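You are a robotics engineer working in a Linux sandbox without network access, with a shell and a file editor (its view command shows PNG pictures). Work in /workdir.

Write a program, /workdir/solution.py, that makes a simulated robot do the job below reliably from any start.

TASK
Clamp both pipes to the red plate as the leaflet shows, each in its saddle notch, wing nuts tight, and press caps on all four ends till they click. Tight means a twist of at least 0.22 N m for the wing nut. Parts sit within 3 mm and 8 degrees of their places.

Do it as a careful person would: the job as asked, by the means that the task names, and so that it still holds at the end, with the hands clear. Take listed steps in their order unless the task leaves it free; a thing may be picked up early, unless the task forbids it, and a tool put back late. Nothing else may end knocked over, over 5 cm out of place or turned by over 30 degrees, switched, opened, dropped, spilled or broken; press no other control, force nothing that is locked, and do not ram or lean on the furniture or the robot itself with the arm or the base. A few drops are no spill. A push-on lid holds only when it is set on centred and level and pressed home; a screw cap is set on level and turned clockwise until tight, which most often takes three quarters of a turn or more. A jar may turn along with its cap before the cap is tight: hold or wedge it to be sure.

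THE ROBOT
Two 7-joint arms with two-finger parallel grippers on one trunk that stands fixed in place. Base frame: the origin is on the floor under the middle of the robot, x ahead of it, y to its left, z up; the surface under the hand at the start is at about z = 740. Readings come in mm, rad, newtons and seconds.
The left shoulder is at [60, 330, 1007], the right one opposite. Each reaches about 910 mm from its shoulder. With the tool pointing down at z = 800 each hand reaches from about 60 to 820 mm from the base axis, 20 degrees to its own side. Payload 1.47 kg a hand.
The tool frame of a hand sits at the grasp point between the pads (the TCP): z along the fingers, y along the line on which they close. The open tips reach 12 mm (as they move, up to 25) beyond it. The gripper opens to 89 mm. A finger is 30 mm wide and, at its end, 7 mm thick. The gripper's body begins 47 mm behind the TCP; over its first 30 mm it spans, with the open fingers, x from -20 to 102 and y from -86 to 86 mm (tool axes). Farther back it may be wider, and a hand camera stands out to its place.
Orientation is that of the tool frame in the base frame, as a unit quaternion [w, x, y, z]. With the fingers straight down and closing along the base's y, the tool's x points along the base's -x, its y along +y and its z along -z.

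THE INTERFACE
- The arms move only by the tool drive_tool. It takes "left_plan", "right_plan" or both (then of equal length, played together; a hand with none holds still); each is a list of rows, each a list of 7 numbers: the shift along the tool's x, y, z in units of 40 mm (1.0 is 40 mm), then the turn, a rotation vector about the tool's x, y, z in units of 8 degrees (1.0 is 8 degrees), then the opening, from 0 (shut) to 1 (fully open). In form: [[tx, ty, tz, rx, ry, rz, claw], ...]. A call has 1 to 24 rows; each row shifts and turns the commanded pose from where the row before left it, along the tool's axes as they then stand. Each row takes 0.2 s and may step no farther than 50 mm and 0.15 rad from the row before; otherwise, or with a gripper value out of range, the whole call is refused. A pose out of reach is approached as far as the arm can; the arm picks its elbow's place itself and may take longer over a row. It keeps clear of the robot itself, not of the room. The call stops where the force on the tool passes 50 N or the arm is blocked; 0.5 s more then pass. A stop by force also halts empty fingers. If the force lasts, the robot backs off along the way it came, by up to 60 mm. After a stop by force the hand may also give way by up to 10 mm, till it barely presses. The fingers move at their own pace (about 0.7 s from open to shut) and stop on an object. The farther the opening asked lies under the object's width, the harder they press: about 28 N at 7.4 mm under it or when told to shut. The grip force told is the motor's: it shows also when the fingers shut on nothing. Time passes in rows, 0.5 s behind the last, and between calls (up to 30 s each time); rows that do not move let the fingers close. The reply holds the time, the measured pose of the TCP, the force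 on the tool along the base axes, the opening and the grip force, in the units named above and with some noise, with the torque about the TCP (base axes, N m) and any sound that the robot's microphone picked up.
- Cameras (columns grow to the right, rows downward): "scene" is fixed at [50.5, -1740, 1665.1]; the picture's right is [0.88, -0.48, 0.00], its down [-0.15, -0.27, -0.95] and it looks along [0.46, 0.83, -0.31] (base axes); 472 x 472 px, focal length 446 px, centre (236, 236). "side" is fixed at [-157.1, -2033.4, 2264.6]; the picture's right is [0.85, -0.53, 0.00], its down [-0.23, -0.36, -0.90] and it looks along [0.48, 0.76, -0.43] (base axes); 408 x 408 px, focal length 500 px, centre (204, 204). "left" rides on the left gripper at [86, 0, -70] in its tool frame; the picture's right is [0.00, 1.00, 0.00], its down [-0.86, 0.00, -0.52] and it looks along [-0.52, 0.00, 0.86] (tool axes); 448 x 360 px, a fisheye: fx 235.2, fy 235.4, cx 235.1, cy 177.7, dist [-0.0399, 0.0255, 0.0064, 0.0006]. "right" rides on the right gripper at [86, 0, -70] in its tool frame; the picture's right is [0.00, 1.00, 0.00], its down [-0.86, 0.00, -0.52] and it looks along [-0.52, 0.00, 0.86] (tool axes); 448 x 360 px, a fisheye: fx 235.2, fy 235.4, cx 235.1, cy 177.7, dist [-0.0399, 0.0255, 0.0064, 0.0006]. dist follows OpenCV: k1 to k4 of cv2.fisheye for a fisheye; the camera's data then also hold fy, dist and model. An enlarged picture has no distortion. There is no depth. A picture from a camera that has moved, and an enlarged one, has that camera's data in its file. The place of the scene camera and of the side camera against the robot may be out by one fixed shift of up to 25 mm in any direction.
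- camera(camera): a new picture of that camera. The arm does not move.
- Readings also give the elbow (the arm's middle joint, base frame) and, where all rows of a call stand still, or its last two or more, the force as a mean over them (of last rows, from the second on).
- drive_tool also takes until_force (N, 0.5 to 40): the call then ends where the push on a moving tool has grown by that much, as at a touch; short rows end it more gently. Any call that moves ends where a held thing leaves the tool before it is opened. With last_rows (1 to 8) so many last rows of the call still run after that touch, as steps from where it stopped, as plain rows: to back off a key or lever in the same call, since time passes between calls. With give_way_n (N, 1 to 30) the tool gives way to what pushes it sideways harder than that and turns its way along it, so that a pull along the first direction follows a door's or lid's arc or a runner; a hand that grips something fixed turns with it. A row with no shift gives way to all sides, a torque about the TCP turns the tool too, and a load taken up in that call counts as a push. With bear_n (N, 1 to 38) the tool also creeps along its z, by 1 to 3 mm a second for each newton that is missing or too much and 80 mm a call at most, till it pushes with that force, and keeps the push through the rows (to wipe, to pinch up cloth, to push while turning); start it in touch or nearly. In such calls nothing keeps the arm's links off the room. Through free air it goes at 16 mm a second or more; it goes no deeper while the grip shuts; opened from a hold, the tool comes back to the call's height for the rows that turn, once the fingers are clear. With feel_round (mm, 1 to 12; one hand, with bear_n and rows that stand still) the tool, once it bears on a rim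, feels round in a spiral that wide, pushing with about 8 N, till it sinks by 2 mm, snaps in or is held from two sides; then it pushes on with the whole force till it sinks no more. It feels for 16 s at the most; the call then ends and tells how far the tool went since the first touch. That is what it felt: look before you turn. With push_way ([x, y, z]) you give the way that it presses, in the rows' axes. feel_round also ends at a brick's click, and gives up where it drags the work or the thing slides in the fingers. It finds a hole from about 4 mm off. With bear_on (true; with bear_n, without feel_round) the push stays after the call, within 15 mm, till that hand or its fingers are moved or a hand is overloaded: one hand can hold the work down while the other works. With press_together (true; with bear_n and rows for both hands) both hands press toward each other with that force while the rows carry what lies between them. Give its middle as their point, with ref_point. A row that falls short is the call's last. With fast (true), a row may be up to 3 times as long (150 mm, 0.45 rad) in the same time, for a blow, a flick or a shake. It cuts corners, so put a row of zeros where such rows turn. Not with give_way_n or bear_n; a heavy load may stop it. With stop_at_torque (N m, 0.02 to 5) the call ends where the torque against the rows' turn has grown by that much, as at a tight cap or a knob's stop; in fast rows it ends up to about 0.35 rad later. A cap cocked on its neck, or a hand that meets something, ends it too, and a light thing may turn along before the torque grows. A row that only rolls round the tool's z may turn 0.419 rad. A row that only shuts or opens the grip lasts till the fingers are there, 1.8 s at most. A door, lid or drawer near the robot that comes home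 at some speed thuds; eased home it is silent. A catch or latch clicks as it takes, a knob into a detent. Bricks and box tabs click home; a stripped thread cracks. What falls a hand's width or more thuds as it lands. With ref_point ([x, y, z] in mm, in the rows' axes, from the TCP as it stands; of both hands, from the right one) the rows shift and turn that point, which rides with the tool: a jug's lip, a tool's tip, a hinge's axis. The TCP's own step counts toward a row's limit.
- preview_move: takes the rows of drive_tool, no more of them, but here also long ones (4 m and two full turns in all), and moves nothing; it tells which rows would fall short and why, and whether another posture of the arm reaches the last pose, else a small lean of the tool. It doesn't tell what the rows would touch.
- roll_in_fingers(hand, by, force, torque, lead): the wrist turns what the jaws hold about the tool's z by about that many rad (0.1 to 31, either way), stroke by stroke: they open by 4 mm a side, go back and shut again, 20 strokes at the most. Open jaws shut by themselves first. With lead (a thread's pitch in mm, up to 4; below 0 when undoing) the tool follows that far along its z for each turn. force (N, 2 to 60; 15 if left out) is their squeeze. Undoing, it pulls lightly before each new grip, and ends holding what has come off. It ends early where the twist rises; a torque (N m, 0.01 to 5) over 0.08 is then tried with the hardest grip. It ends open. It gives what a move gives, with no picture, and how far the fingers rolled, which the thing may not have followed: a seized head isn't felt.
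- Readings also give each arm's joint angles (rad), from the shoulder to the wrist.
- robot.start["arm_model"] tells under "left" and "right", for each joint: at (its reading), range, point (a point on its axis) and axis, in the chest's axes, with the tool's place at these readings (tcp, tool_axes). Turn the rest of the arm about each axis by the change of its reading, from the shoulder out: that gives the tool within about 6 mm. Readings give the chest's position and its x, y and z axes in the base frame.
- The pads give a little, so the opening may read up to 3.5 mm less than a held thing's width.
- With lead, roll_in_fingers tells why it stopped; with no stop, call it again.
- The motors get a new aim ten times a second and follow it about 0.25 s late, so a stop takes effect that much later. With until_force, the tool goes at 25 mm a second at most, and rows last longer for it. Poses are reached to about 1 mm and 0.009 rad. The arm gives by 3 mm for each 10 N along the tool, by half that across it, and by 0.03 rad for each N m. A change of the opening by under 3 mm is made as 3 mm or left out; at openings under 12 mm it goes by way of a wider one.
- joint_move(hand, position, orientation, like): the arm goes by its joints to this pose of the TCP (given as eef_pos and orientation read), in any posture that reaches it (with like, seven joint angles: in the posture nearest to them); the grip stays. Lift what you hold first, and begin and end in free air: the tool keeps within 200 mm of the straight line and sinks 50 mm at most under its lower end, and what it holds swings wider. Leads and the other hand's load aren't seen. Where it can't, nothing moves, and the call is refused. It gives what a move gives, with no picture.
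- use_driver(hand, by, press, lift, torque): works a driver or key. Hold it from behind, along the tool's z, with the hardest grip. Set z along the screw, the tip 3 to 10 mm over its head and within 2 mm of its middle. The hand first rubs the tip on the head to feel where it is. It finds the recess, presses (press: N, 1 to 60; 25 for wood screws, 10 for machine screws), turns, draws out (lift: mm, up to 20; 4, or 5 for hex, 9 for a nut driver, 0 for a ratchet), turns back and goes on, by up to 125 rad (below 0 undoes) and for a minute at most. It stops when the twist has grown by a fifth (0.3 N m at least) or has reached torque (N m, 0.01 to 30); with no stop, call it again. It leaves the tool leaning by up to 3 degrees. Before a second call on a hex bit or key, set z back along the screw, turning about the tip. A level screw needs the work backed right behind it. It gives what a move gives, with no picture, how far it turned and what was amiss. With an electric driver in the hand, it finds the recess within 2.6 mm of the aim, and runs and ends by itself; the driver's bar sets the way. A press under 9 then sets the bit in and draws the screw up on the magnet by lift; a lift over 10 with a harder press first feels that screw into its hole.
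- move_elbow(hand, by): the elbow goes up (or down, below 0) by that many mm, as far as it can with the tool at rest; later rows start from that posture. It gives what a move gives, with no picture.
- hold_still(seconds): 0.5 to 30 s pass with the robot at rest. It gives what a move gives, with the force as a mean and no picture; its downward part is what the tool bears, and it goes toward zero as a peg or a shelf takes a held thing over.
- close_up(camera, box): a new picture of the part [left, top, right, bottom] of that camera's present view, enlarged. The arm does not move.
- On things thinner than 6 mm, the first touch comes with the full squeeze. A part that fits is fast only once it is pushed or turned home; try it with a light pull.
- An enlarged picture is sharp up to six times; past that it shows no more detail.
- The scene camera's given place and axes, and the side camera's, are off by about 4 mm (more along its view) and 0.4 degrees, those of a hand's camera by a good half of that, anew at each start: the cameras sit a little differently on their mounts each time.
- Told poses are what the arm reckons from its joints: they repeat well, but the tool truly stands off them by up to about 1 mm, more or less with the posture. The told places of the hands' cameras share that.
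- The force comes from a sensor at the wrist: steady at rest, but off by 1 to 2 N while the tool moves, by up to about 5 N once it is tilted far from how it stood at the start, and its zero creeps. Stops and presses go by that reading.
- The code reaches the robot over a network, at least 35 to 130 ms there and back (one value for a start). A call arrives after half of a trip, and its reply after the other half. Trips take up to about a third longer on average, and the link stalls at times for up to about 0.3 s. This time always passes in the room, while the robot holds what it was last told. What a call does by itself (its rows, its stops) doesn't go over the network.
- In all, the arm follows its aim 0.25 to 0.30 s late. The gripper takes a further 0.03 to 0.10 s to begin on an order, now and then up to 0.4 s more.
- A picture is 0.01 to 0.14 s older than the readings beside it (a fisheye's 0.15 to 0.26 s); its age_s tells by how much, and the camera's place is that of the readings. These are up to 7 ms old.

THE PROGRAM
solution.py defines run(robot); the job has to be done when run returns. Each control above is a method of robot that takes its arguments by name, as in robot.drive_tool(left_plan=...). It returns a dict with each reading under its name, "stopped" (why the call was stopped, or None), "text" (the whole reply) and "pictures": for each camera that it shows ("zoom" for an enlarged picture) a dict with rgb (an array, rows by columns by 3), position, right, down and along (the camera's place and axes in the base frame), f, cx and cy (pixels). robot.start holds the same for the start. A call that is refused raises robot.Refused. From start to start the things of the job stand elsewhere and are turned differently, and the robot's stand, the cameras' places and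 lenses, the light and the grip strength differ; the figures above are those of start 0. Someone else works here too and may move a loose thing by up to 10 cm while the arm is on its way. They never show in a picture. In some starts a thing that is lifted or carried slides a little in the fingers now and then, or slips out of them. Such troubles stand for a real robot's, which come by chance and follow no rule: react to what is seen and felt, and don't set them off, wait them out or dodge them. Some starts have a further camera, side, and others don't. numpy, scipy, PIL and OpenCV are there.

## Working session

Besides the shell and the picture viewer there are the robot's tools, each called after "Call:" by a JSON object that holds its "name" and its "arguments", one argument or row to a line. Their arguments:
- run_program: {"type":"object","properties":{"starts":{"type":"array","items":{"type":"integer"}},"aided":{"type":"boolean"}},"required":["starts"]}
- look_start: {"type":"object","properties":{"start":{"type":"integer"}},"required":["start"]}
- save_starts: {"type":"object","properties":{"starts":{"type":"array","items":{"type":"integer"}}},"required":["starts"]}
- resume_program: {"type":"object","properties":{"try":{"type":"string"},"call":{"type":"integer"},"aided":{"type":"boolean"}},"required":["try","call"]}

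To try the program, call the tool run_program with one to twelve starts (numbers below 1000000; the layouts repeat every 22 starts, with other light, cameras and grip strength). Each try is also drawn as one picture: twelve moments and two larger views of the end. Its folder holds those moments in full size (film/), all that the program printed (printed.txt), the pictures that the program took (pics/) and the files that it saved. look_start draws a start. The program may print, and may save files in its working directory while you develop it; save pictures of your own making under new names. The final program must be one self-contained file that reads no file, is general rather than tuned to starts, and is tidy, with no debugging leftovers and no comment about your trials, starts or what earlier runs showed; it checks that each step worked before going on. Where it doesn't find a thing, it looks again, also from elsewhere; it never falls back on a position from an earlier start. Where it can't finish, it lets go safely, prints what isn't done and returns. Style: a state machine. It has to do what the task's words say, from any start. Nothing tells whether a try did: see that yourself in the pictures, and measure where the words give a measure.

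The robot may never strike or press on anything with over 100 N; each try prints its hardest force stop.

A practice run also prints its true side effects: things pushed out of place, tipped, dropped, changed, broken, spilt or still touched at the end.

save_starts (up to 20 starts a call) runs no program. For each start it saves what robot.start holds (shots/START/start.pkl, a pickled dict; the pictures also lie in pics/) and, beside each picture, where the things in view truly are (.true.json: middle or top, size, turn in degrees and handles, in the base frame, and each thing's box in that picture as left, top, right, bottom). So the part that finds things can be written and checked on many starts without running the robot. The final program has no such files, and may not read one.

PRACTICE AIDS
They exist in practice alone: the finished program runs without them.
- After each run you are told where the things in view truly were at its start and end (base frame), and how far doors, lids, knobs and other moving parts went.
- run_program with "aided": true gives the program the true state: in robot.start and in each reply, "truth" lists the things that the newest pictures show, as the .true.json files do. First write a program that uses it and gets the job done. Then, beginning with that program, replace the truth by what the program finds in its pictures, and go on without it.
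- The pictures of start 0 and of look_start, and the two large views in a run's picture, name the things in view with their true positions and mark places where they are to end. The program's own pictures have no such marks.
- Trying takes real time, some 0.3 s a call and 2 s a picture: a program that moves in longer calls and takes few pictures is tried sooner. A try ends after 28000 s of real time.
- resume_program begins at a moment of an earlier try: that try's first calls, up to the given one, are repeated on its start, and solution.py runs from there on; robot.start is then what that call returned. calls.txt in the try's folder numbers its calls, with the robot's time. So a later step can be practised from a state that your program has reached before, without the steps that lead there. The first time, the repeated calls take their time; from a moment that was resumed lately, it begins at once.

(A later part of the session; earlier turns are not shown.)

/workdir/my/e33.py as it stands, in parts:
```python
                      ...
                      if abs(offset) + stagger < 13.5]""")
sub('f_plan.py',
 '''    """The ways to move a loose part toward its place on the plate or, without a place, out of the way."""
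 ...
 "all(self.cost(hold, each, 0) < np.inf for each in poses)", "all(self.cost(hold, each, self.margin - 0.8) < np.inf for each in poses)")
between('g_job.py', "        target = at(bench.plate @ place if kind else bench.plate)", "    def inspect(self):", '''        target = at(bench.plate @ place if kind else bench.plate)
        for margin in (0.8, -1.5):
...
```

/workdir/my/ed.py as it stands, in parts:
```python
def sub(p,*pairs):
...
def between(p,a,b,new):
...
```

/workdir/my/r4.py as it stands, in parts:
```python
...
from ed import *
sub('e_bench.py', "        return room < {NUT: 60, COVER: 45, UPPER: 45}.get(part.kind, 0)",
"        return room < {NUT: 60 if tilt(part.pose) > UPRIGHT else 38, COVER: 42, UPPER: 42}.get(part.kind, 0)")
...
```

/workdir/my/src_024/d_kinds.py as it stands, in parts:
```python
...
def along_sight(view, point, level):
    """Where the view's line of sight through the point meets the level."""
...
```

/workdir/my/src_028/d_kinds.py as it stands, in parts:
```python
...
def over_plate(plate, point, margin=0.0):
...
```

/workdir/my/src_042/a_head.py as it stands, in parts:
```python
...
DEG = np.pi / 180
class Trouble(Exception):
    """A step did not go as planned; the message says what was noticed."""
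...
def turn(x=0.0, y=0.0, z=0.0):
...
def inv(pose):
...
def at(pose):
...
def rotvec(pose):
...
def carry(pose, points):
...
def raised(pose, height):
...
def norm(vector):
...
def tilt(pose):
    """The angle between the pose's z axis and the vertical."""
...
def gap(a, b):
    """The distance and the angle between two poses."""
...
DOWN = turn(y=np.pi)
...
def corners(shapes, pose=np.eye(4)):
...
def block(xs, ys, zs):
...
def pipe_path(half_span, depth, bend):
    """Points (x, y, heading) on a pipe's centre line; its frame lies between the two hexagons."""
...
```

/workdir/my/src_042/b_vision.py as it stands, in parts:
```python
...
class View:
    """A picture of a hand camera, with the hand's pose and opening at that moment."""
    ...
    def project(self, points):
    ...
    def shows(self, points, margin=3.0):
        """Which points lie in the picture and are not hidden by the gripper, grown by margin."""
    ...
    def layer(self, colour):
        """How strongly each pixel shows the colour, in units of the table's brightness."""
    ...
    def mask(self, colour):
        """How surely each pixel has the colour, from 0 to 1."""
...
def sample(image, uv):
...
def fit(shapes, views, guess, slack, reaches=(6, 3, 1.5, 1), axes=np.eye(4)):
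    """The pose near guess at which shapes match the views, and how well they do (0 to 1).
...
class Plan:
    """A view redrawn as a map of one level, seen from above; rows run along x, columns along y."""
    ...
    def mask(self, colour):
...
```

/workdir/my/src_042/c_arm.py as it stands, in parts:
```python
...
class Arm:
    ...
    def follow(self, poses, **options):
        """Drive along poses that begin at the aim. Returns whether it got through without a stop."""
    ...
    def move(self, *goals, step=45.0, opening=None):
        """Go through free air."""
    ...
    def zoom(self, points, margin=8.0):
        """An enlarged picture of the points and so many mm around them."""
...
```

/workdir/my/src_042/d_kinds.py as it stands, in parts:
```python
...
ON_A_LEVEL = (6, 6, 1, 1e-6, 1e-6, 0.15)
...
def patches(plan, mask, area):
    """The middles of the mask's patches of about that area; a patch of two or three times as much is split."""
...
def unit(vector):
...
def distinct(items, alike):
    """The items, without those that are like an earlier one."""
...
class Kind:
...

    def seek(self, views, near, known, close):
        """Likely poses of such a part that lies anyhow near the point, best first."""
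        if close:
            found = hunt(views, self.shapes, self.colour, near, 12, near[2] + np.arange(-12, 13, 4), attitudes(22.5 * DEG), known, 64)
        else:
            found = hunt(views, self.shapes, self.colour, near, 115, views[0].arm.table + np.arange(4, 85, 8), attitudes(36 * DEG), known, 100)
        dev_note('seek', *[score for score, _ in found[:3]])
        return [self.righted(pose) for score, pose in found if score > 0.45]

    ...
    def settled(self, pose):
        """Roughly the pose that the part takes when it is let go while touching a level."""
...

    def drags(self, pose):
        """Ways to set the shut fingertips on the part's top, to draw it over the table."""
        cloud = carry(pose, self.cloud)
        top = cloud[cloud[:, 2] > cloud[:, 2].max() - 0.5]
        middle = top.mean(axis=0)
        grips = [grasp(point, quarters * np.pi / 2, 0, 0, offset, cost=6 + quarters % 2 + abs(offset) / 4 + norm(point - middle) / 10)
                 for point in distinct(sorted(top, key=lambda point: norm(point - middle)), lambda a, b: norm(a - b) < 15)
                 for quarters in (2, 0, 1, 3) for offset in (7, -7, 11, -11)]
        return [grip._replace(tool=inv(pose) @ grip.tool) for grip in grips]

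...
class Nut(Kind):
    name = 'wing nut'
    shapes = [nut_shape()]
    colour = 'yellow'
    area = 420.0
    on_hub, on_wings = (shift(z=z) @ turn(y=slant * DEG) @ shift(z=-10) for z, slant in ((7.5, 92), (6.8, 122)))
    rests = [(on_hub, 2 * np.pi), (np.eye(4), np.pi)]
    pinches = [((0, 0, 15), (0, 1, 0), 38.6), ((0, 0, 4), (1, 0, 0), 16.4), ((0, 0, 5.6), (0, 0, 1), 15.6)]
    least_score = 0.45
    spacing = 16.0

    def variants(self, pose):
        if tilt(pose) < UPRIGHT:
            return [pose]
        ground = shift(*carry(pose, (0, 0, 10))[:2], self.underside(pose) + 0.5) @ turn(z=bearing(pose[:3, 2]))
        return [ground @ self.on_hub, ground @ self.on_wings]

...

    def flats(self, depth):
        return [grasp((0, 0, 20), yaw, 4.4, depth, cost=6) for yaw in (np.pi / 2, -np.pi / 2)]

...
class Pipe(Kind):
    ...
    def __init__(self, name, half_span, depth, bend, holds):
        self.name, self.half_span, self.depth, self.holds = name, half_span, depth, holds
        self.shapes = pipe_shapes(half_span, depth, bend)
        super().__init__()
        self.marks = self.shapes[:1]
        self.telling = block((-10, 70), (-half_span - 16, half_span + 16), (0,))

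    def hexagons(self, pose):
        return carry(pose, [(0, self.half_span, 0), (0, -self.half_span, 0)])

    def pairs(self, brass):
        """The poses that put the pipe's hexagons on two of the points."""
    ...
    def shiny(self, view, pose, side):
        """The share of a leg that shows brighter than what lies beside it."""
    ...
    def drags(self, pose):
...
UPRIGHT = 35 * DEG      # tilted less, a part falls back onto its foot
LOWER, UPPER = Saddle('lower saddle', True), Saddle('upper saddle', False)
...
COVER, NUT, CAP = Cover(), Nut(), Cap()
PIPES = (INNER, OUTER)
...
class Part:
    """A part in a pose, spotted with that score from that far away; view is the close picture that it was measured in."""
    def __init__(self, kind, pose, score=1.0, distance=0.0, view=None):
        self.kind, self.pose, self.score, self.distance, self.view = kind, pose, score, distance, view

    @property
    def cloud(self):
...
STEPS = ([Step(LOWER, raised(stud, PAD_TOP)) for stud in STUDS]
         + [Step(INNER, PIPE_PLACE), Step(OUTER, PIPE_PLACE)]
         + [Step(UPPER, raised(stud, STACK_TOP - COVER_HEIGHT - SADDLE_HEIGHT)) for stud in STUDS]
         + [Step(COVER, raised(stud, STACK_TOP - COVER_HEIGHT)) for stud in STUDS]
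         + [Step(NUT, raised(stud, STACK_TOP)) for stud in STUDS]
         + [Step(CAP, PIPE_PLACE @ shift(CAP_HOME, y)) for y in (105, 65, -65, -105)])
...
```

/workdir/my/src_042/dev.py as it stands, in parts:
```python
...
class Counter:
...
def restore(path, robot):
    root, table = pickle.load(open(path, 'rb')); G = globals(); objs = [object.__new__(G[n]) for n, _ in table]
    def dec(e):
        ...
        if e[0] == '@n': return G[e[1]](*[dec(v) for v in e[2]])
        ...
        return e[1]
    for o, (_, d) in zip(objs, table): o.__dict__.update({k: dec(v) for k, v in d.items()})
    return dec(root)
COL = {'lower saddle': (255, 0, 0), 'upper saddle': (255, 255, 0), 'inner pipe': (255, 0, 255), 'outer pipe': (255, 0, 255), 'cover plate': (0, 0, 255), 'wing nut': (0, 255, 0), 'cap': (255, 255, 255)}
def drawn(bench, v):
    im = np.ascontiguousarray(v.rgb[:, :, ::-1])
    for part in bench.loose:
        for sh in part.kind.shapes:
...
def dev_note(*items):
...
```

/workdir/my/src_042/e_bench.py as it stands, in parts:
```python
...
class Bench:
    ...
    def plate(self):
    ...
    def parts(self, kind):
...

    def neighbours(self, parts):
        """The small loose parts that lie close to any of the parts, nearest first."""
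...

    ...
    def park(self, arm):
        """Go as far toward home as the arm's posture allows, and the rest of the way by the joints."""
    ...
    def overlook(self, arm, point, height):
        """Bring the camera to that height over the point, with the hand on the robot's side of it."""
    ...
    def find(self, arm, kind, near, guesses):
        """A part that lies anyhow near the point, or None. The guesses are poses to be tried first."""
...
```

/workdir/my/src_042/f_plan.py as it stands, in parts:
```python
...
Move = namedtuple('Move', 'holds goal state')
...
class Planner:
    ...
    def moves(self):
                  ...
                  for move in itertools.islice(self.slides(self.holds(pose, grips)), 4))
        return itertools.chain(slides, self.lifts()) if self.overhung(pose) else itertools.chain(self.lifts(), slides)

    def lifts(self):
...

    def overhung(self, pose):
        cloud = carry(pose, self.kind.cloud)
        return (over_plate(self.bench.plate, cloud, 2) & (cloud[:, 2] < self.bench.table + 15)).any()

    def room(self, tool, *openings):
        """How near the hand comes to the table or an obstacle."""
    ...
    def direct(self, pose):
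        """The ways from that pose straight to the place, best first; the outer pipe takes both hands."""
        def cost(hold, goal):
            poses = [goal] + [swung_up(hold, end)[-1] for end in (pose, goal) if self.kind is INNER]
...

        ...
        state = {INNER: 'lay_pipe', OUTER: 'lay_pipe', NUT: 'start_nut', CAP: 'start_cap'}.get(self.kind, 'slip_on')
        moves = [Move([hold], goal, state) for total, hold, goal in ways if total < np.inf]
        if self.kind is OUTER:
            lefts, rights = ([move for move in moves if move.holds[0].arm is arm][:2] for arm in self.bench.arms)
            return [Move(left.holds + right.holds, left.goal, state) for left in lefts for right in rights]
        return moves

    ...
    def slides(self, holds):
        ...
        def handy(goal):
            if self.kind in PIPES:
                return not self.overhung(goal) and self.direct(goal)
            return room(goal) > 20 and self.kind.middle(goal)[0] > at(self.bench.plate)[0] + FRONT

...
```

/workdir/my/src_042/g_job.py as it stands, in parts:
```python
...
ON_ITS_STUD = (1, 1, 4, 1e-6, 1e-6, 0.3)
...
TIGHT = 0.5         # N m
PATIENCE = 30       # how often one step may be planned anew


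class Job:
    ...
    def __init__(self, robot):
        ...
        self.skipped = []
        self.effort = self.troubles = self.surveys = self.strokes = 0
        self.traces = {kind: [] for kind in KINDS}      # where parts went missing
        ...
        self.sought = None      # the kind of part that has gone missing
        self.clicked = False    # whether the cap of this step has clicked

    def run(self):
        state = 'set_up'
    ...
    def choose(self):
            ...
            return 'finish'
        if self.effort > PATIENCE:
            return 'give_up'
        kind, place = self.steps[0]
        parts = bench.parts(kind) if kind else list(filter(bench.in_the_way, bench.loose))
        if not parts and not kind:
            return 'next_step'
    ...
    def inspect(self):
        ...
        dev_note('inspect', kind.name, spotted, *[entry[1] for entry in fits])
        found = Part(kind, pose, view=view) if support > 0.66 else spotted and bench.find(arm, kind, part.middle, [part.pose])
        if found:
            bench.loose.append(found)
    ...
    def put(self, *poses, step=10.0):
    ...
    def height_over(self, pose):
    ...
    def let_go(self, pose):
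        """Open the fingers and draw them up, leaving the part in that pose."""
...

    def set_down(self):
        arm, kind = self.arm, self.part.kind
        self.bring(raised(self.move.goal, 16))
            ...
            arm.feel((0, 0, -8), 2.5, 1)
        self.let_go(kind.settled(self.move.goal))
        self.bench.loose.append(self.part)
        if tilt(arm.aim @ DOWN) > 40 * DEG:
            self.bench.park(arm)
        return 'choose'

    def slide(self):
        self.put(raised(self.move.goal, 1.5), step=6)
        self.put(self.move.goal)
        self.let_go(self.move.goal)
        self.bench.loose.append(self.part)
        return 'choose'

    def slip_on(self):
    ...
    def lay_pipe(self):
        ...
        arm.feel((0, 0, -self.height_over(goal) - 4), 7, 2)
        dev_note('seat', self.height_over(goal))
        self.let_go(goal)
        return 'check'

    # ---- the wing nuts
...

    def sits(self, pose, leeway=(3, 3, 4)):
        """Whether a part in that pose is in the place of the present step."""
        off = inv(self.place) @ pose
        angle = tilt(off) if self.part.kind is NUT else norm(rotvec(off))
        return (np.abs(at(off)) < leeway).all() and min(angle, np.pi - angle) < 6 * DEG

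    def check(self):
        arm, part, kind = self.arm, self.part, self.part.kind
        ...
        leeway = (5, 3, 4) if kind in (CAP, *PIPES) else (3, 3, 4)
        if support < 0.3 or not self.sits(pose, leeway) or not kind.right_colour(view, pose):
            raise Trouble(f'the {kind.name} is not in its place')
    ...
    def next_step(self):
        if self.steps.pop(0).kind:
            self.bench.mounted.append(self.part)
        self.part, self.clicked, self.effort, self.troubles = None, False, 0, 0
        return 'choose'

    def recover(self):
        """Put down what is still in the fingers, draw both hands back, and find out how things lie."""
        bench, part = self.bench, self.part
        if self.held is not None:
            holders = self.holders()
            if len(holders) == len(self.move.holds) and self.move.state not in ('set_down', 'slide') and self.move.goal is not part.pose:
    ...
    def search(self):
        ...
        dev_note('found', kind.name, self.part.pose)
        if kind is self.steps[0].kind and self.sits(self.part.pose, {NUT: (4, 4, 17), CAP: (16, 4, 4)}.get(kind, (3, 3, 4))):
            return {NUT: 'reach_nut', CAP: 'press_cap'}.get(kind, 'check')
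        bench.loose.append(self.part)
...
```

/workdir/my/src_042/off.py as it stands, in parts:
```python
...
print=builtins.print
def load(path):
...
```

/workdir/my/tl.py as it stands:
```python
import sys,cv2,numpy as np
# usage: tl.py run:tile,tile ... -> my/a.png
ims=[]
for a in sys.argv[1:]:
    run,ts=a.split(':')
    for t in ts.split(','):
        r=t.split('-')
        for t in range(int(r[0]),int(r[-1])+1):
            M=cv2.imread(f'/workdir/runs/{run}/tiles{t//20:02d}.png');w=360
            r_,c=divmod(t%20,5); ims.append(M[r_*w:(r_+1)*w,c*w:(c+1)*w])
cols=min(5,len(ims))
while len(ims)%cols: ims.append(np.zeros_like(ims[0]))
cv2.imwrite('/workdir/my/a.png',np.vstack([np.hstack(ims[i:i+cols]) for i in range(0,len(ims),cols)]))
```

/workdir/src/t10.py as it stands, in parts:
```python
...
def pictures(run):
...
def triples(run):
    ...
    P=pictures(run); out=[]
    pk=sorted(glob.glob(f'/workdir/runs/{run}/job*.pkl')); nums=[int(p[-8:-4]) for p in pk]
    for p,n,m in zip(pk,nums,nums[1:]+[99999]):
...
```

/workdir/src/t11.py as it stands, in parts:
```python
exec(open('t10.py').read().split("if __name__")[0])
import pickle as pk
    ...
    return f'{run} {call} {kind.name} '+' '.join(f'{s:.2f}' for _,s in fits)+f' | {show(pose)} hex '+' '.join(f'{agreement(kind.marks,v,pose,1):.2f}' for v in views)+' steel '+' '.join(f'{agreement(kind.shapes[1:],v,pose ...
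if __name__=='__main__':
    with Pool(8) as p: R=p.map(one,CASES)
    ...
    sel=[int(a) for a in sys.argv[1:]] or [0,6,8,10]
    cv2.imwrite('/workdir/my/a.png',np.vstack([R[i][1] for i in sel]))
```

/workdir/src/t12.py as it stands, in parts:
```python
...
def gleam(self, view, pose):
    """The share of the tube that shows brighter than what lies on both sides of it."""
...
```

```bash
cd /workdir; cat my/ed.py; cat > /tmp/e1.py <<'EOF'
import sys; sys.path.insert(0,'/workdir/my')
from ed import *
D='/workdir/src/d_kinds.py'
sub(D, """        self.telling = block((-10, 70), (-half_span - 16, half_span + 16), (0,))
""", """        self.telling = block((-10, 70), (-half_span - 16, half_span + 16), (0,))
        path = np.array(pipe_path(half_span, depth, bend)) * (1, 1, 0)
        run = np.r_[0, np.cumsum(np.linalg.norm(np.diff(path, axis=0), axis=1))]
        self.line = np.transpose([np.interp(np.arange(35, run[-1] - 35, 8), run, column) for column in path.T])
""")
between(D, "    def seek(self, views, near, known, close):\n        \"\"\"The hexagons are found", "    def drags(self, pose):\n        return []", '''    def gleam(self, views, pose):
        """How much brighter the tube's upper side shows than what lies beside it, from -1 to 1."""
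        line, scores = carry(raised(pose, 4), self.line), []
        for view in views:
            across = np.array([unit(way) for way in np.cross(np.gradient(line, axis=0), line - at(view.pose))])
            points = np.vstack([line + offset * across for offset in np.linspace(-13, 13, 14)])
            shade = np.log(sample(view.layer('steel'), view.project(points)) + 0.05).reshape(14, -1)
            seen = view.shows(points).reshape(14, -1).all(axis=0)
            rise = shade[4:-4].mean(axis=0) - np.maximum(shade[:2].mean(axis=0), shade[-2:].mean(axis=0))
            scores.append(np.tanh(rise[seen] / 0.6).sum() / max(seen.sum(), 15))
        return np.mean(scores)

    def sloped(self, views, pose, slopes):
        """The pose, swung about the hexagons by that one of the slopes at which the tube shows best."""
        return max((pose @ turn(y=slope * DEG) for slope in slopes), key=lambda pose: self.gleam(views, pose))

    def seek(self, views, near, known, close):
        """The hexagons are found in space first, and then the slope of the legs."""
        table, others, brass = views[0].arm.table, cKDTree(known), []
        masks = [cv2.GaussianBlur(view.mask('yellow'), (0, 0), 6 * view.focal[0] / norm(at(view.pose) - near))
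                 for view in views]
        for view in views:
            plan = Plan(view, table + 35, near[:2] - 260, near[:2] + 260, 1.5)
            for point in patches(plan, plan.mask('yellow'), 400):
                sight = along_sight(view, point, table + np.arange(8, 100.0)[:, None])
                votes = np.mean([sample(mask, other.project(sight)) for other, mask in zip(views, masks)], axis=0)
                brass.append((votes.max(), sight[votes.argmax()]))
        brass = [point for votes, point in sorted(brass, key=lambda entry: -entry[0])
                 if votes > 0.4 and others.query(point)[0] > 12]
        poses = [self.sloped(views, pose, range(-42, 43, 3))
                 for pose in self.pairs(list(distinct(brass, lambda a, b: norm(a - b) < 12)))]
        found = sorted(((self.gleam(views, pose), pose) for pose in poses), key=lambda entry: -entry[0])
        dev_note('seek', len(brass), *[float(score) for score, _ in found[:3]])
        return [pose for score, pose in found if score > 0.15]

    def measure(self, views, guess):
        pose, support = fit(self.marks, views, guess, (5, 5, 5, 0.05, 0.05, 0.05))
        pose = self.sloped(views, pose, np.arange(-8, 8.1, 0.5))
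        return pose, min(support, self.gleam(views, pose) + 0.15)

''')
EOF
python3 /tmp/e1.py; sed -n '/^class Pipe/,/^UPRIGHT/p' src/d_kinds.py | tail -32; cd src; time python3 t11.py | grep -v "^  "
```

```text
def sub(p,*pairs):
    p='/workdir/src/'+p; s=open(p).read()
    for a,b in zip(pairs[::2],pairs[1::2]):
        assert s.count(a)==1,(p,a,s.count(a))
        s=s.replace(a,b)
    open(p,'w').write(s)
def between(p,a,b,new):
    p='/workdir/src/'+p; s=open(p).read()
    assert s.count(a)==1,(p,a,s.count(a))
    i=s.index(a); j=len(s) if b is None else s.index(b,i+1)
    open(p,'w').write(s[:i]+new+s[j:])
        for view in views:
            plan = Plan(view, table + 35, near[:2] - 220, near[:2] + 220, 1.5)
            for point in patches(plan, plan.mask('yellow'), 400):
                sight = along_sight(view, point, table + np.arange(8, 100.0)[:, None])
                votes = np.mean([sample(mask, other.project(sight)) for other, mask in zip(views, masks)], axis=0)
                brass.append((votes.max(), sight[votes.argmax()]))
        brass = [point for votes, point in sorted(brass, key=lambda entry: -entry[0])
                 if votes > 0.4 and others.query(point)[0] > 12]
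        poses = [pose @ turn(y=slope * DEG) for pose in self.pairs(list(distinct(brass, lambda a, b: norm(a - b) < 12)))
                 for slope in range(-30, 31, 3)]
        found = [(np.mean([agreement(self.shapes[1:], view, pose, 3) for view in views]), pose)
                 for pose in poses if self.underside(pose) > table - 6]
        found.sort(key=lambda entry: -entry[0])
        dev_note('seek', len(brass), *[float(score) for score, _ in found[:3]])
        return [pose for score, pose in found]

    def measure(self, views, guess):
        pose, support = fit(self.shapes, views, guess, (4, 4, 4, 0.05, 0.05, 0.05), (4, 2, 1))
        return pose, (2 * support + np.mean([agreement(self.marks, view, pose, 1) for view in views])) / 3

    def drags(self, pose):
        return []

    def grips(self, pose):
        return [grasp((x, side * self.half_span, 0), np.pi, 16, 7, lean=lean * DEG, cost=cost)
                for side in (1, -1) for cost, x in enumerate(self.holds) for lean in (0, 15, 30)]

    def seats(self, place):
        return [place]


UPRIGHT = 35 * DEG      # tilted less, a part falls back onto its foot
041_start210 210 outer pipe 0.41 0.40 0.24 | [475.89 131.68 784.58] rv [ -11.56  -20.62 -177.35] hex 0.85 0.68 0.97 steel 0.14 0.12 0.04 1.4s
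041_start210 319 outer pipe 0.42 0.38 0.24 0.23 | [477.74 130.98 787.16] rv [-14.05   4.79   1.3 ] hex 0.23 0.65 0.20 steel 0.35 0.60 0.50 1.9s
041_start211 220 inner pipe 0.40 0.34 0.28 | [ 590.4  -327.01  754.86] rv [-1.41  1.22 -2.06] hex 0.54 0.53 0.15 steel 0.60 0.63 0.38 1.4s
041_start213 311 inner pipe 0.55 0.42 0.35 0.22 | [484.59 122.77 754.06] rv [ -3.68 -10.1  -48.02] hex 0.66 0.93 0.87 steel 0.49 0.26 0.21 1.9s
041_start213 372 inner pipe 0.50 0.31 0.29 0.28 | [488.31 -50.17 791.65] rv [ 3.02 -0.27  0.05] hex 0.71 0.92 0.86 steel 0.38 0.30 0.32 2.1s
041_start214 258 outer pipe 0.52 0.35 0.32 0.29 | [ 440.14 -149.92  784.89] rv [ 0.3  -2.35  0.27] hex 0.47 0.90 0.79 steel 0.35 0.43 0.54 1.9s
041_start215 301 outer pipe 0.43 0.39 0.33 0.30 | [540.67 101.63 782.83] rv [  6.66  11.58 178.07] hex 0.87 0.71 0.95 steel 0.17 0.10 0.09 1.8s
041_start215 350 outer pipe 0.48 0.39 0.21 | [540.77 101.26 780.46] rv [-7.19  7.87 -1.69] hex 0.51 0.76 0.56 steel 0.54 0.18 0.45 1.5s
041_start217 288 inner pipe 0.53 0.22 0.17 0.17 | [ 425.1  -160.51  755.36] rv [ 1.64 -9.39 46.01] hex 0.90 0.96 0.69 steel 0.17 0.39 0.30 0.5s
041_start217 354 inner pipe 0.56 0.39 0.30 0.26 | [438.82  -0.04 791.  ] rv [-2.82  1.97 -0.83] hex 0.71 0.93 0.88 steel 0.27 0.40 0.33 0.8s
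041_start218 274 outer pipe 0.37 0.31 0.29 | [529.23 106.27 781.83] rv [-14.51   2.43  -4.2 ] hex 0.26 0.33 0.42 steel 0.40 0.55 0.25 0.8s
041_start218 386 outer pipe 0.42 0.39 0.31 0.25 | [528.76 106.77 781.65] rv [-14.6    2.51  -4.44] hex 0.39 0.46 0.39 steel 0.47 0.56 0.30 1.1s
041_start219 267 outer pipe 0.45 0.29 0.26 | [548.6   30.26 770.71] rv [-9.43 -7.57  0.03] hex 0.62 0.59 0.64 steel 0.32 0.39 0.44 0.9sTraceback (most recent call last):
  File "/tmp/e1.py", line 4, in <module>
    sub(D, """        self.telling = block((-10, 70), (-half_span - 16, half_span + 16), (0,))
    ~~~^^^^^^^^^^^^^^^^^^^^^^^^^^^^^^^^^^^^^^^^^^^^^^^^^^^^^^^^^^^^^^^^^^^^^^^^^^^^^^^^^^^^^^^
    """, """        self.telling = block((-10, 70), (-half_span - 16, half_span + 16), (0,))
    ^^^^^^^^^^^^^^^^^^^^^^^^^^^^^^^^^^^^^^^^^^^^^^^^^^^^^^^^^^^^^^^^^^^^^^^^^^^^^^^^^^^^^^^^
    ...<2 lines>...
            self.line = np.transpose([np.interp(np.arange(35, run[-1] - 35, 8), run, column) for column in path.T])
            ^^^^^^^^^^^^^^^^^^^^^^^^^^^^^^^^^^^^^^^^^^^^^^^^^^^^^^^^^^^^^^^^^^^^^^^^^^^^^^^^^^^^^^^^^^^^^^^^^^^^^^^
    """)
    ^^^^
  File "/workdir/my/ed.py", line 2, in sub
    p='/workdir/src/'+p; s=open(p).read()
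                           ~~~~^^^
FileNotFoundError: [Errno 2] No such file or directory: '/workdir/src//workdir/src/d_kinds.py'

real	0m11.035s
user	0m20.561s
sys	0m0.674s
```

```bash
cd /workdir; sed -i "s#D='/workdir/src/d_kinds.py'#D='d_kinds.py'#" /tmp/e1.py; python3 /tmp/e1.py; cd src; time python3 t11.py | grep -v "^  "
cat > t14.py <<'EOF'
exec(open('t10.py').read().split("if __name__")[0])
from multiprocessing import Pool
dev_note=lambda *a:None
def one(run):
    P=pictures(run); pk=sorted(glob.glob(f'/workdir/runs/{run}/job*.pkl'))[0]; n=int(pk[-8:-4])
    job,st=restore(pk,None); out=[]
    for c in [c for c in sorted(P) if c<=n and 'zoom' not in P[c]][-8:]:
        arm=job.bench.left if 'left' in P[c] else job.bench.right
        view=View(load(P[c]),arm); eye=at(view.pose); reach=1.3*(eye[2]-arm.table)
        plan=Plan(view,arm.table+10,np.maximum(eye[:2]-reach,(230,-720)),eye[:2]+(reach/3,reach),1.5)
        brass=[along_sight(view,p,arm.table+13) for p in patches(plan,plan.mask('yellow'),450)]
        for kind in PIPES:
            for pose in [raised(p,-2)@turn(y=3/kind.depth) for p in kind.pairs(brass)]:
                true=any(gap(pose,q.pose)[0]<15 and gap(pose,q.pose)[1]<0.2 for q in job.bench.parts(kind))
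                out.append((true,min(kind.shiny(view,pose,s) for s in (-1,1)),kind.gleam([view],pose),run,c))
    return out
if __name__=='__main__':
    runs=[os.path.basename(r) for r in sorted(glob.glob('/workdir/runs/0[34][0-9]_*')) if glob.glob(r+'/job00*.pkl') and os.path.basename(r)[:3] in ('040','041','036','034')]
    with Pool(2) as p: R=sum(p.map(one,runs),[])
    T=np.array([r[1:3] for r in R if r[0]]); F=np.array([r[1:3] for r in R if not r[0]])
    print(len(runs),len(T),len(F))
    print('true shiny',np.percentile(T[:,0],[0,2,5,10,25,50]),'gleam',np.percentile(T[:,1],[0,2,5,10,25,50]))
    print('false shiny',np.percentile(F[:,0],[50,90,98,99,99.7,100]),'gleam',np.percentile(F[:,1],[50,90,98,99,99.7,100]))
    print([(round(r[1],2),round(r[2],2),r[3],r[4]) for r in R if not r[0] and (r[1]>0.6 or r[2]>0.3)])
EOF
time python3 t14.py
```

```text
041_start210 210 outer pipe 0.77 | [476.03 131.85 784.76] rv [-13.33   4.47   1.33] hex 0.51 0.93 0.87 steel 0.31 0.43 0.13 1.0s
041_start210 319 outer pipe 0.79 | [476.13 131.88 784.46] rv [-13.19   4.95   1.17] hex 0.59 0.93 0.87 steel 0.36 0.48 0.24 0.4s
041_start211 220 inner pipe 0.70 | [ 588.56 -325.7   751.59] rv [ 0.04  1.3  -2.1 ] hex 0.61 0.93 0.69 steel 0.68 0.48 0.25 0.7s
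041_start213 311 inner pipe 0.79 | [484.56 122.79 754.33] rv [ -3.35 -10.05 -48.04] hex 0.66 0.97 0.89 steel 0.47 0.26 0.19 0.5s
041_start213 372 inner pipe 0.81 | [488.08 -50.   791.75] rv [2.76 0.25 0.26] hex 0.71 1.00 0.88 steel 0.33 0.28 0.27 0.7s
041_start214 258 outer pipe 0.80 | [ 439.86 -149.53  784.66] rv [-0.01 -0.38  0.41] hex 0.60 0.97 0.74 steel 0.30 0.41 0.57 0.9s
041_start215 301 outer pipe 0.82 | [540.76 101.52 782.96] rv [-7.45  8.23 -1.69] hex 0.62 0.93 0.85 steel 0.49 0.41 0.25 1.0s
041_start215 350 outer pipe 0.75 | [539.94 101.53 780.58] rv [-7.28  8.16 -1.75] hex 0.82 0.88 0.56 steel 0.52 0.21 0.46 0.8s
041_start217 288 inner pipe 0.72 | [ 424.91 -160.57  755.63] rv [ 1.26 -8.5  46.3 ] hex 0.90 0.98 0.70 steel 0.10 0.40 0.22 0.2s
041_start217 354 inner pipe 0.82 | [438.84  -0.02 791.01] rv [-2.94  1.92 -0.77] hex 0.73 0.93 0.89 steel 0.25 0.36 0.33 0.2s
041_start218 274 outer pipe 0.65 | [528.33 107.4  778.61] rv [-13.84   0.8   -3.98] hex 0.95 0.80 0.65 steel 0.16 0.30 0.06 0.2s
041_start218 386 outer pipe 0.74 | [528.33 107.5  778.55] rv [-13.79   2.59  -4.2 ] hex 0.97 0.83 0.63 steel 0.27 0.45 0.39 0.5s
041_start219 267 outer pipe 0.72 | [547.41  30.49 770.74] rv [-9.29 -5.31  0.53] hex 0.72 0.86 0.93 steel 0.26 0.40 0.20 0.4s
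27 197 511
true shiny [0.   0.   0.25 1.   1.   1.  ] gleam [0.   0.17 0.25 0.37 0.51 0.67]
false shiny [0.  0.1 0.1 0.2 0.2 0.3] gleam [-0.11 -0.03  0.01  0.01  0.1   0.26]
[]
real	0m9.059s
user	0m17.138s
sys	0m0.467s

real	0m34.415s
user	1m4.965s
sys	0m2.051s
```

```bash
cd /workdir; cat > /tmp/e2.py <<'EOF'
import sys; sys.path.insert(0,'/workdir/my')
from ed import *
sub('d_kinds.py', '''    def drags(self, pose):
        """Ways to set''', '''    def sits(self, pose, place, leeway=(3, 3, 4)):
        """Whether a part in that pose is in the place."""
        off = inv(place) @ pose
        angle = tilt(off) if self is NUT else norm(rotvec(off))
        return (np.abs(at(off)) < leeway).all() and min(angle, np.pi - angle) < 6 * DEG

    def drags(self, pose):
        """Ways to set''',
'''        self.kind, self.pose, self.score, self.distance, self.view = kind, pose, score, distance, view
''', '''        self.kind, self.pose, self.score, self.distance, self.view = kind, pose, score, distance, view
        self.step = None        # the step that has mounted it
''')
sub('e_bench.py', '''    def neighbours(self, parts):''', '''    def overhung(self, kind, pose):
        """Whether a part in that pose reaches under the plate."""
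        cloud = carry(pose, kind.cloud)
        return (over_plate(self.plate, cloud, 2) & (cloud[:, 2] < self.table + 15)).any()

    def exposed(self):
        """The mounted parts that are still free to shift or to turn on their studs."""
        kinds = [part.kind for part in self.mounted]
        if UPPER not in kinds:
            return self.mounted[:]
        return [part for part in self.mounted if part.kind is COVER
                and not any(nut.kind is NUT and norm(nut.middle - part.middle) < 30 for nut in self.mounted)]

    def neighbours(self, parts):''')
sub('f_plan.py', '''        return itertools.chain(slides, self.lifts()) if self.overhung(pose) else itertools.chain(self.lifts(), slides)
''', '''        ways = (slides, self.lifts()) if self.bench.overhung(kind, pose) else (self.lifts(), slides)
        return itertools.chain(*ways)
''', '''    def overhung(self, pose):
        cloud = carry(pose, self.kind.cloud)
        return (over_plate(self.bench.plate, cloud, 2) & (cloud[:, 2] < self.bench.table + 15)).any()

''', '', 'return not self.overhung(goal) and', 'return not self.bench.overhung(self.kind, goal) and',
'''        """The ways from that pose straight to the place, best first; the outer pipe takes both hands."""
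''', '''        """The ways from that pose straight to the place, best first.

        The outer pipe takes both hands, and a saddle or cover that is on its stud already is only turned.
        """
''',
'''        moves = [Move([hold], goal, state) for total, hold, goal in ways if total < np.inf]
''', '''        moves = [Move([hold], goal, state) for total, hold, goal in ways if total < np.inf]
        if state == 'slip_on' and gap(pose, self.bench.plate @ self.place)[0] < 5:
            return [move._replace(state='slide') for move in moves if gap(pose, move.goal)[1] < 110 * DEG]
''')
sub('g_job.py',
'''PATIENCE = 30       # how often one step may be planned anew
''', '''PATIENCE = 30       # how often one step may be planned anew
MOST_REDONE = 8     # how many finished steps may be taken again
''',
'''self.effort = self.troubles = self.surveys = self.strokes = 0''', '''self.effort = self.troubles = self.surveys = self.strokes = self.redone = 0''',
'''        self.clicked = False    # whether the cap of this step has clicked
''', '''        self.clicked = False    # whether the cap of this step has clicked
        self.shaken = False     # whether there was trouble since the mounted parts were last seen
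''',
'''        if self.effort > PATIENCE:
            return 'give_up'
''', '''        if self.effort > PATIENCE:
            return 'give_up'
        if self.shaken and bench.exposed() and self.redone < MOST_REDONE:
            return 'review'
''',
'''        found = Part(kind, pose, view=view) if support > 0.66 else spotted and bench.find(arm, kind, part.middle, [part.pose])
''', '''        level = support > 0.66 and not (kind in PIPES and not part.view and bench.overhung(kind, pose))
        found = Part(kind, pose, view=view) if level else spotted and bench.find(arm, kind, part.middle, [part.pose])
''',
'''    def set_down(self):
        arm, kind''', '''    def leave(self, pose):
        """Let go of the part; unless it is in its place now, it stays among the loose ones."""
        self.let_go(pose)
        if self.part.kind is self.steps[0].kind and self.part.kind.sits(pose, self.place):
            return 'check'
        self.bench.loose.append(self.part)
        return 'choose'

    def set_down(self):
        arm, kind''',
'''        self.let_go(kind.settled(self.move.goal))
        self.bench.loose.append(self.part)
        if tilt(arm.aim @ DOWN) > 40 * DEG:
            self.bench.park(arm)
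        return 'choose'

    def slide(self):
        self.put(raised(self.move.goal, 1.5), step=6)
        self.put(self.move.goal)
        self.let_go(self.move.goal)
        self.bench.loose.append(self.part)
        return 'choose'
''', '''        state = self.leave(kind.settled(self.move.goal))
        if tilt(arm.aim @ DOWN) > 40 * DEG:
            self.bench.park(arm)
        return state

    def slide(self):
        """Shift the part over the table, or turn it on its stud."""
        arm, goal = self.arm, self.move.goal
        if not arm.follow(arm.path([raised(goal, 1.5) @ inv(self.held)], 5), until_force=15):
            raise Trouble(f'the {self.part.kind.name} does not slide freely')
        self.put(goal)
        return self.leave(goal)
''',
'''        dev_note('seat', self.height_over(goal))
        self.let_go(goal)
        return 'check'
''', '''        dev_note('seat', self.height_over(goal))
        return self.leave(goal)
''',
'''    def sits(self, pose, leeway=(3, 3, 4)):
        """Whether a part in that pose is in the place of the present step."""
        off = inv(self.place) @ pose
        angle = tilt(off) if self.part.kind is NUT else norm(rotvec(off))
        return (np.abs(at(off)) < leeway).all() and min(angle, np.pi - angle) < 6 * DEG

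''', '',
'not self.sits(pose, leeway)', 'not kind.sits(pose, self.place, leeway)',
'''        if self.steps.pop(0).kind:
            self.bench.mounted.append(self.part)
        self.part, self.clicked, self.effort, self.troubles = None, False, 0, 0
        return 'choose'
''', '''        step = self.steps.pop(0)
        if step.kind:
            self.part.step = step
            self.bench.mounted.append(self.part)
        self.shaken = self.troubles > 0
        self.part, self.clicked, self.effort, self.troubles = None, False, 0, 0
        return 'choose'

    def review(self):
        """Trouble may have knocked a mounted part out of its place; its step is then taken again."""
        bench, arm, self.shaken = self.bench, self.arm, False
        bench.overlook(arm, carry(bench.plate, (-30, 0, 0)), 290)
        for part in bench.exposed()[::-1]:
            kind, place = part.kind, arm.plate @ part.step.place
            view = arm.zoom(corners(kind.marks, place), 25)
            yaws, slack = ([0], ON_A_LEVEL) if kind in PIPES else (range(-90, 90, 12), ON_ITS_STUD)
            pose, support = max((fit(kind.marks, [view], place @ turn(z=yaw * DEG), slack) for yaw in yaws),
                                key=lambda entry: entry[1] + 0.1 * kind.sits(entry[0], place))
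            dev_note('review', kind.name, pose, place, support)
            if support > 0.3 and not kind.sits(pose, place, (4, 3, 5)):
                bench.loose.append(Part(kind, pose, view=view))
            elif support > 0.3 or kind not in PIPES:
                continue
            print(f'review: the {kind.name} has been knocked out of its place')
            bench.mounted.remove(part)
            self.steps.insert(0, part.step)
            self.traces[kind].append(part.middle)
            self.troubles, self.redone = self.troubles + 1, self.redone + 1
        return 'choose'
''',
'''        bench, part = self.bench, self.part
        if self.held is not None:
            holders''', '''        bench, part, self.shaken = self.bench, self.part, True
        if self.held is not None:
            holders''',
'''        if kind is self.steps[0].kind and self.sits(self.part.pose, {NUT: (4, 4, 17), CAP: (16, 4, 4)}.get(kind, (3, 3, 4))):
''', '''        leeway = {NUT: (4, 4, 17), CAP: (16, 4, 4)}.get(kind, (3, 3, 4))
        if kind is self.steps[0].kind and kind.sits(self.part.pose, self.place, leeway):
''')
EOF
python3 /tmp/e2.py; grep -n "sits\|overhung" src/[a-z]_*.py | cut -c1-150; grep -n "" runs/041_start219/log.txt | grep -A45 "DROP wing" | cut -c1-170 | tail -60
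```

```text
src/d_kinds.py:125:    def sits(self, pose, place, leeway=(3, 3, 4)):
src/e_bench.py:109:    def overhung(self, kind, pose):
src/f_plan.py:39:        ways = (slides, self.lifts()) if self.bench.overhung(kind, pose) else (self.lifts(), slides)
src/f_plan.py:145:                return not self.bench.overhung(self.kind, goal) and self.direct(goal)
src/g_job.py:137:        level = support > 0.66 and not (kind in PIPES and not part.view and bench.overhung(kind, pose))
src/g_job.py:209:        """See how the part sits in the fingers; it may have slid or turned between the pads."""
src/g_job.py:245:        if self.part.kind is self.steps[0].kind and self.part.kind.sits(pose, self.place):
src/g_job.py:329:        """Go back to a nut that sits on its stud."""
src/g_job.py:446:        if support < 0.3 or not kind.sits(pose, self.place, leeway) or not kind.right_colour(view, pose):
src/g_job.py:471:                                key=lambda entry: entry[1] + 0.1 * kind.sits(entry[0], place))
src/g_job.py:473:            if support > 0.3 and not kind.sits(pose, place, (4, 3, 5)):
src/g_job.py:526:        if kind is self.steps[0].kind and kind.sits(self.part.pose, self.place, leeway):
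106:DROP wing nut left at [575.  45. 853.] 13/20
107:start_nut: the left arm was stopped: forced drop
108:[401 t80] recover 
109:[406 t80] search 
110:    seek 0.07 0.07 0.06
111:    fits 0.00
112:    seek 0.35 0.33 0.31
113:[423 t83] survey 
114:    counts [0, 0, 0, 0, 0, 4, 2]
115:    inspect wing nut True 0.92
116:[458 t84] take wing nut [462. -21. 739.] tilt 0 [('l', 38, 14, 0.0)] > start_nut [610.  35. 815.] tilt 0
117:    again wing nut d [ 0.09 -0.08  0.89] r [-0.    0.    0.14] 1.00 0.83
118:[464 t86] start_nut 
119:    held wing nut d [0.38 0.08 0.37] r [-0.  0. -0.] 1.00
120:    stroke 1 7.38 0.99 d [0.01 0.07 0.52] r [-0.    0.    0.36]
121:    short [ 0.43 -0.27 -3.  ] 0.26 [-0.6  0.1 -0.4] [ 0.56  0.65 -0.08  1.49  0.06  1.02  2.5 ]
122:    stroke 2 6.32 0.99 d [ 0.43 -0.04 -1.06] r [-0.  -0.   0.1]
123:    stroke 11 0.65 0.99 d [-0.28  0.25 -0.83] r [-0.    0.   -0.34]
124:[538 t98] tighten 
125:    stroke 12 0.31 0.99 d [-0.12  0.03  0.63] r [-0.   -0.   -0.31]
126:    0.33 4.40
127:    0.40 4.40
128:    0.38 4.40
129:    0.42 4.40
130:    0.48 4.40
131:    0.52 4.40
132:    check wing nut d [ 0.16 -0.12  0.25] r [-0.   -0.   33.31] 0.94
133:    inspect wing nut True 0.57
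134:    seek 0.41 0.35 0.33
135:    fits 0.56
136:[568 t104] drag wing nut [549.  67. 740.] tilt 1 [('l', 0, 0, 11.4)] > drag [529. 107. 740.] tilt 1
137:    press []
138:    short [-1.4  2.1 -3.6] 0.08 [-0.9  0.  -0.4] [-0.24  0.44  0.67  2.08 -0.4   0.75 -0.89]
139:    inspect wing nut False 0.00
140:    short [ 2.7 -1.5 -0.3] 0.20 [ 0.6  0.4 -0.3] [-0.11 -0.48 -0.17  2.39 -0.08  1.22 -0.23]
141:    inspect wing nut True 0.56
142:    seek 0.40 0.37 0.34
143:    fits 0.57
144:[601 t109] drag wing nut [549.  66. 740.] tilt 1 [('l', 0, 0, 12.7)] > drag [529. 107. 740.] tilt 1
145:    press []
146:    short [-1.1  1.3 -3.4] 0.00 [-0.9  0.2 -0.5] [ 0.31  0.35  0.1   2.09 -0.05  0.7   2.  ]
147:    inspect wing nut False 0.00
148:    inspect wing nut False 0.54
149:inspect: the wing nut is not where it was
150:[624 t111] recover 
151:[629 t111] search 
```

```bash
cd /workdir; python3 my/tl.py 041_start219:100-110,111-114; grep -n "" runs/041_start219/log.txt | tail -42 | cut -c1-170
```

```text
158:[682 t115] drag wing nut [549.  66. 740.] tilt 1 [('l', 0, 0, 16.0)] > drag [529. 107. 740.] tilt 1
159:    press []
160:    short [-1.3  2.3 -3.1] 0.67 [-1.   0.4 -0.5] [-0.14  0.41  0.56  2.08 -0.32  0.73 -0.94]
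161:    inspect wing nut False 0.00
162:    inspect wing nut False 0.47
163:inspect: the wing nut is not where it was
164:[704 t117] recover 
165:[709 t117] search 
166:    seek 0.37 0.32 0.32
167:[717 t117] survey 
168:    counts [0, 0, 0, 0, 0, 4, 1]
169:    inspect wing nut False 0.48
170:inspect: the wing nut is not where it was
171:[748 t118] recover 
172:[753 t118] search 
173:    seek 0.34 0.33 0.31
174:[764 t118] survey 
175:    counts [0, 0, 0, 0, 0, 4, 1]
176:    inspect wing nut False 0.45
177:inspect: the wing nut is not where it was
178:[798 t119] recover 
179:[803 t119] search 
180:    seek 0.34 0.32 0.31
181:[811 t119] survey 
182:    counts [0, 0, 0, 0, 0, 4, 1]
183:    inspect wing nut False 0.44
184:inspect: the wing nut is not where it was
185:[842 t120] recover 
186:[847 t120] search 
187:    seek 0.35 0.32 0.32
188:[858 t120] survey 
189:    counts [0, 0, 0, 0, 0, 4, 1]
190:    inspect wing nut False 0.48
191:inspect: the wing nut is not where it was
192:[888 t121] recover 
193:[893 t121] search 
194:    seek 0.35 0.32 0.31
195:[901 t121] survey 
196:    counts [0, 0, 0, 0, 0, 4, 1]
197:    inspect wing nut False 0.47
198:inspect: the wing nut is not where it was
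199:STOP 934 recover steps left 5 skipped 0
```

View /workdir/my/a.png

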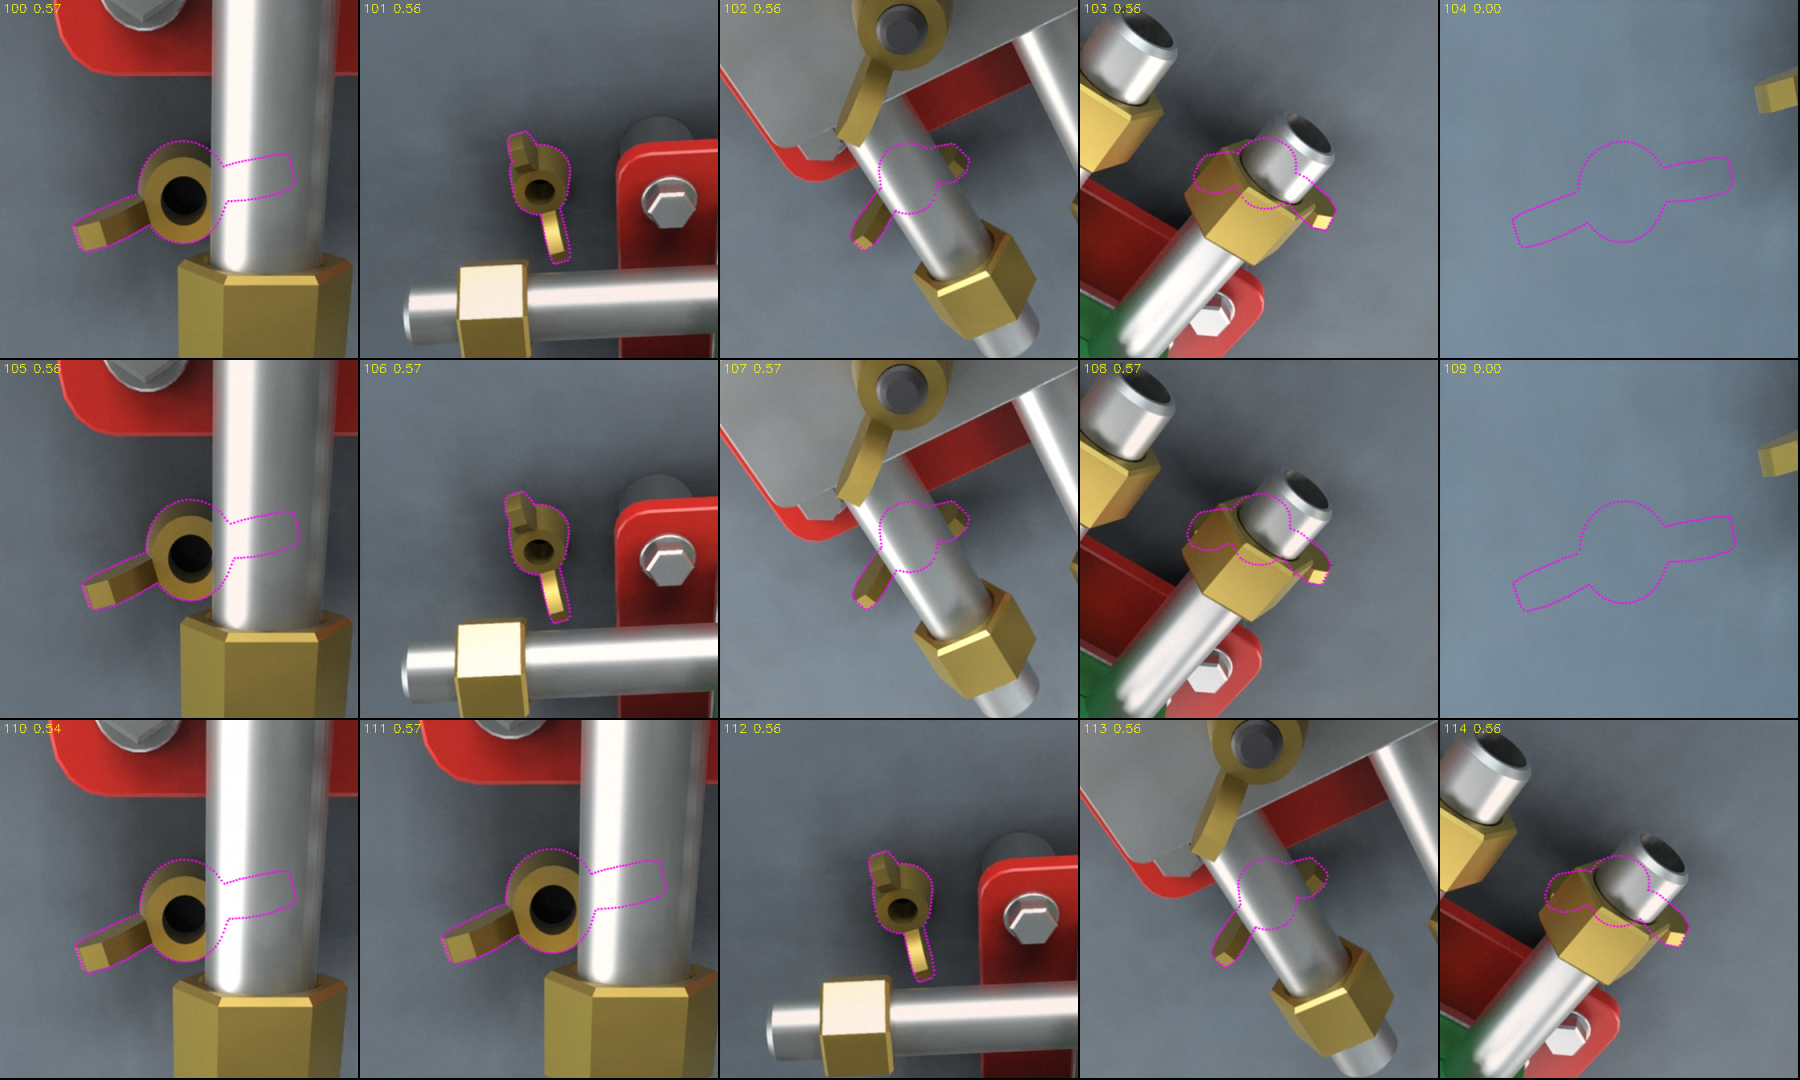

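```bash
cd /workdir; cat > /tmp/e3.py <<'EOF'
import sys; sys.path.insert(0,'/workdir/my')
from ed import *
sub('d_kinds.py', '''    pinches = [((0, 0, 15), (0, 1, 0), 38.6), ((0, 0, 4), (1, 0, 0), 16.4), ((0, 0, 5.6), (0, 0, 1), 15.6)]
''', '''    pinches = [((0, 0, 15), (0, 1, 0), 38.6), ((0, 0, 4), (1, 0, 0), 16.4), ((0, 0, 5.6), (0, 0, 1), 15.6),
               ((0, 15, 19), (1, 0, 0), 4.4), ((0, -15, 19), (1, 0, 0), 4.4)]
''', '''    def flats(self, depth):''', '''    def drags(self, pose):
        return super().drags(pose) if tilt(pose) > UPRIGHT else []

    def flats(self, depth):''')
sub('g_job.py', '''        found = Part(kind, pose, view=view) if level else spotted and bench.find(arm, kind, part.middle, [part.pose])
''', '''        likely = spotted or support > 0.4
        found = Part(kind, pose, view=view) if level else likely and bench.find(arm, kind, part.middle, [part.pose])
''')
sub('dev.py', "    for o, (_, d) in zip(objs, table): o.__dict__.update({k: dec(v) for k, v in d.items()})\n",
"""    for o, (_, d) in zip(objs, table): o.__dict__.update({k: dec(v) for k, v in d.items()})
    for o in objs:
        if isinstance(o, Job) and not hasattr(o, 'shaken'):
            o.shaken, o.redone = False, 0
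            for p, s in zip(o.bench.mounted, STEPS): p.step = s
""")
EOF
python3 /tmp/e3.py; ls runs/041_start219/job05*; cd src; python3 t9.py ../runs/041_start219/job0568.pkl
```

```text
runs/041_start219/job0554.pkl
runs/041_start219/job0567.pkl
runs/041_start219/job0577.pkl
runs/041_start219/job0583.pklTraceback (most recent call last):
  File "/workdir/src/t9.py", line 28, in <module>
    job,st=restore(sys.argv[1],FakeRobot()); print(st)
           ~~~~~~~^^^^^^^^^^^^^^^^^^^^^^^^^
  File "/workdir/src/dev.py", line 71, in restore
    root, table = pickle.load(open(path, 'rb')); G = globals(); objs = [object.__new__(G[n]) for n, _ in table]
                              ~~~~^^^^^^^^^^^^
FileNotFoundError: [Errno 2] No such file or directory: '../runs/041_start219/job0568.pkl'
```

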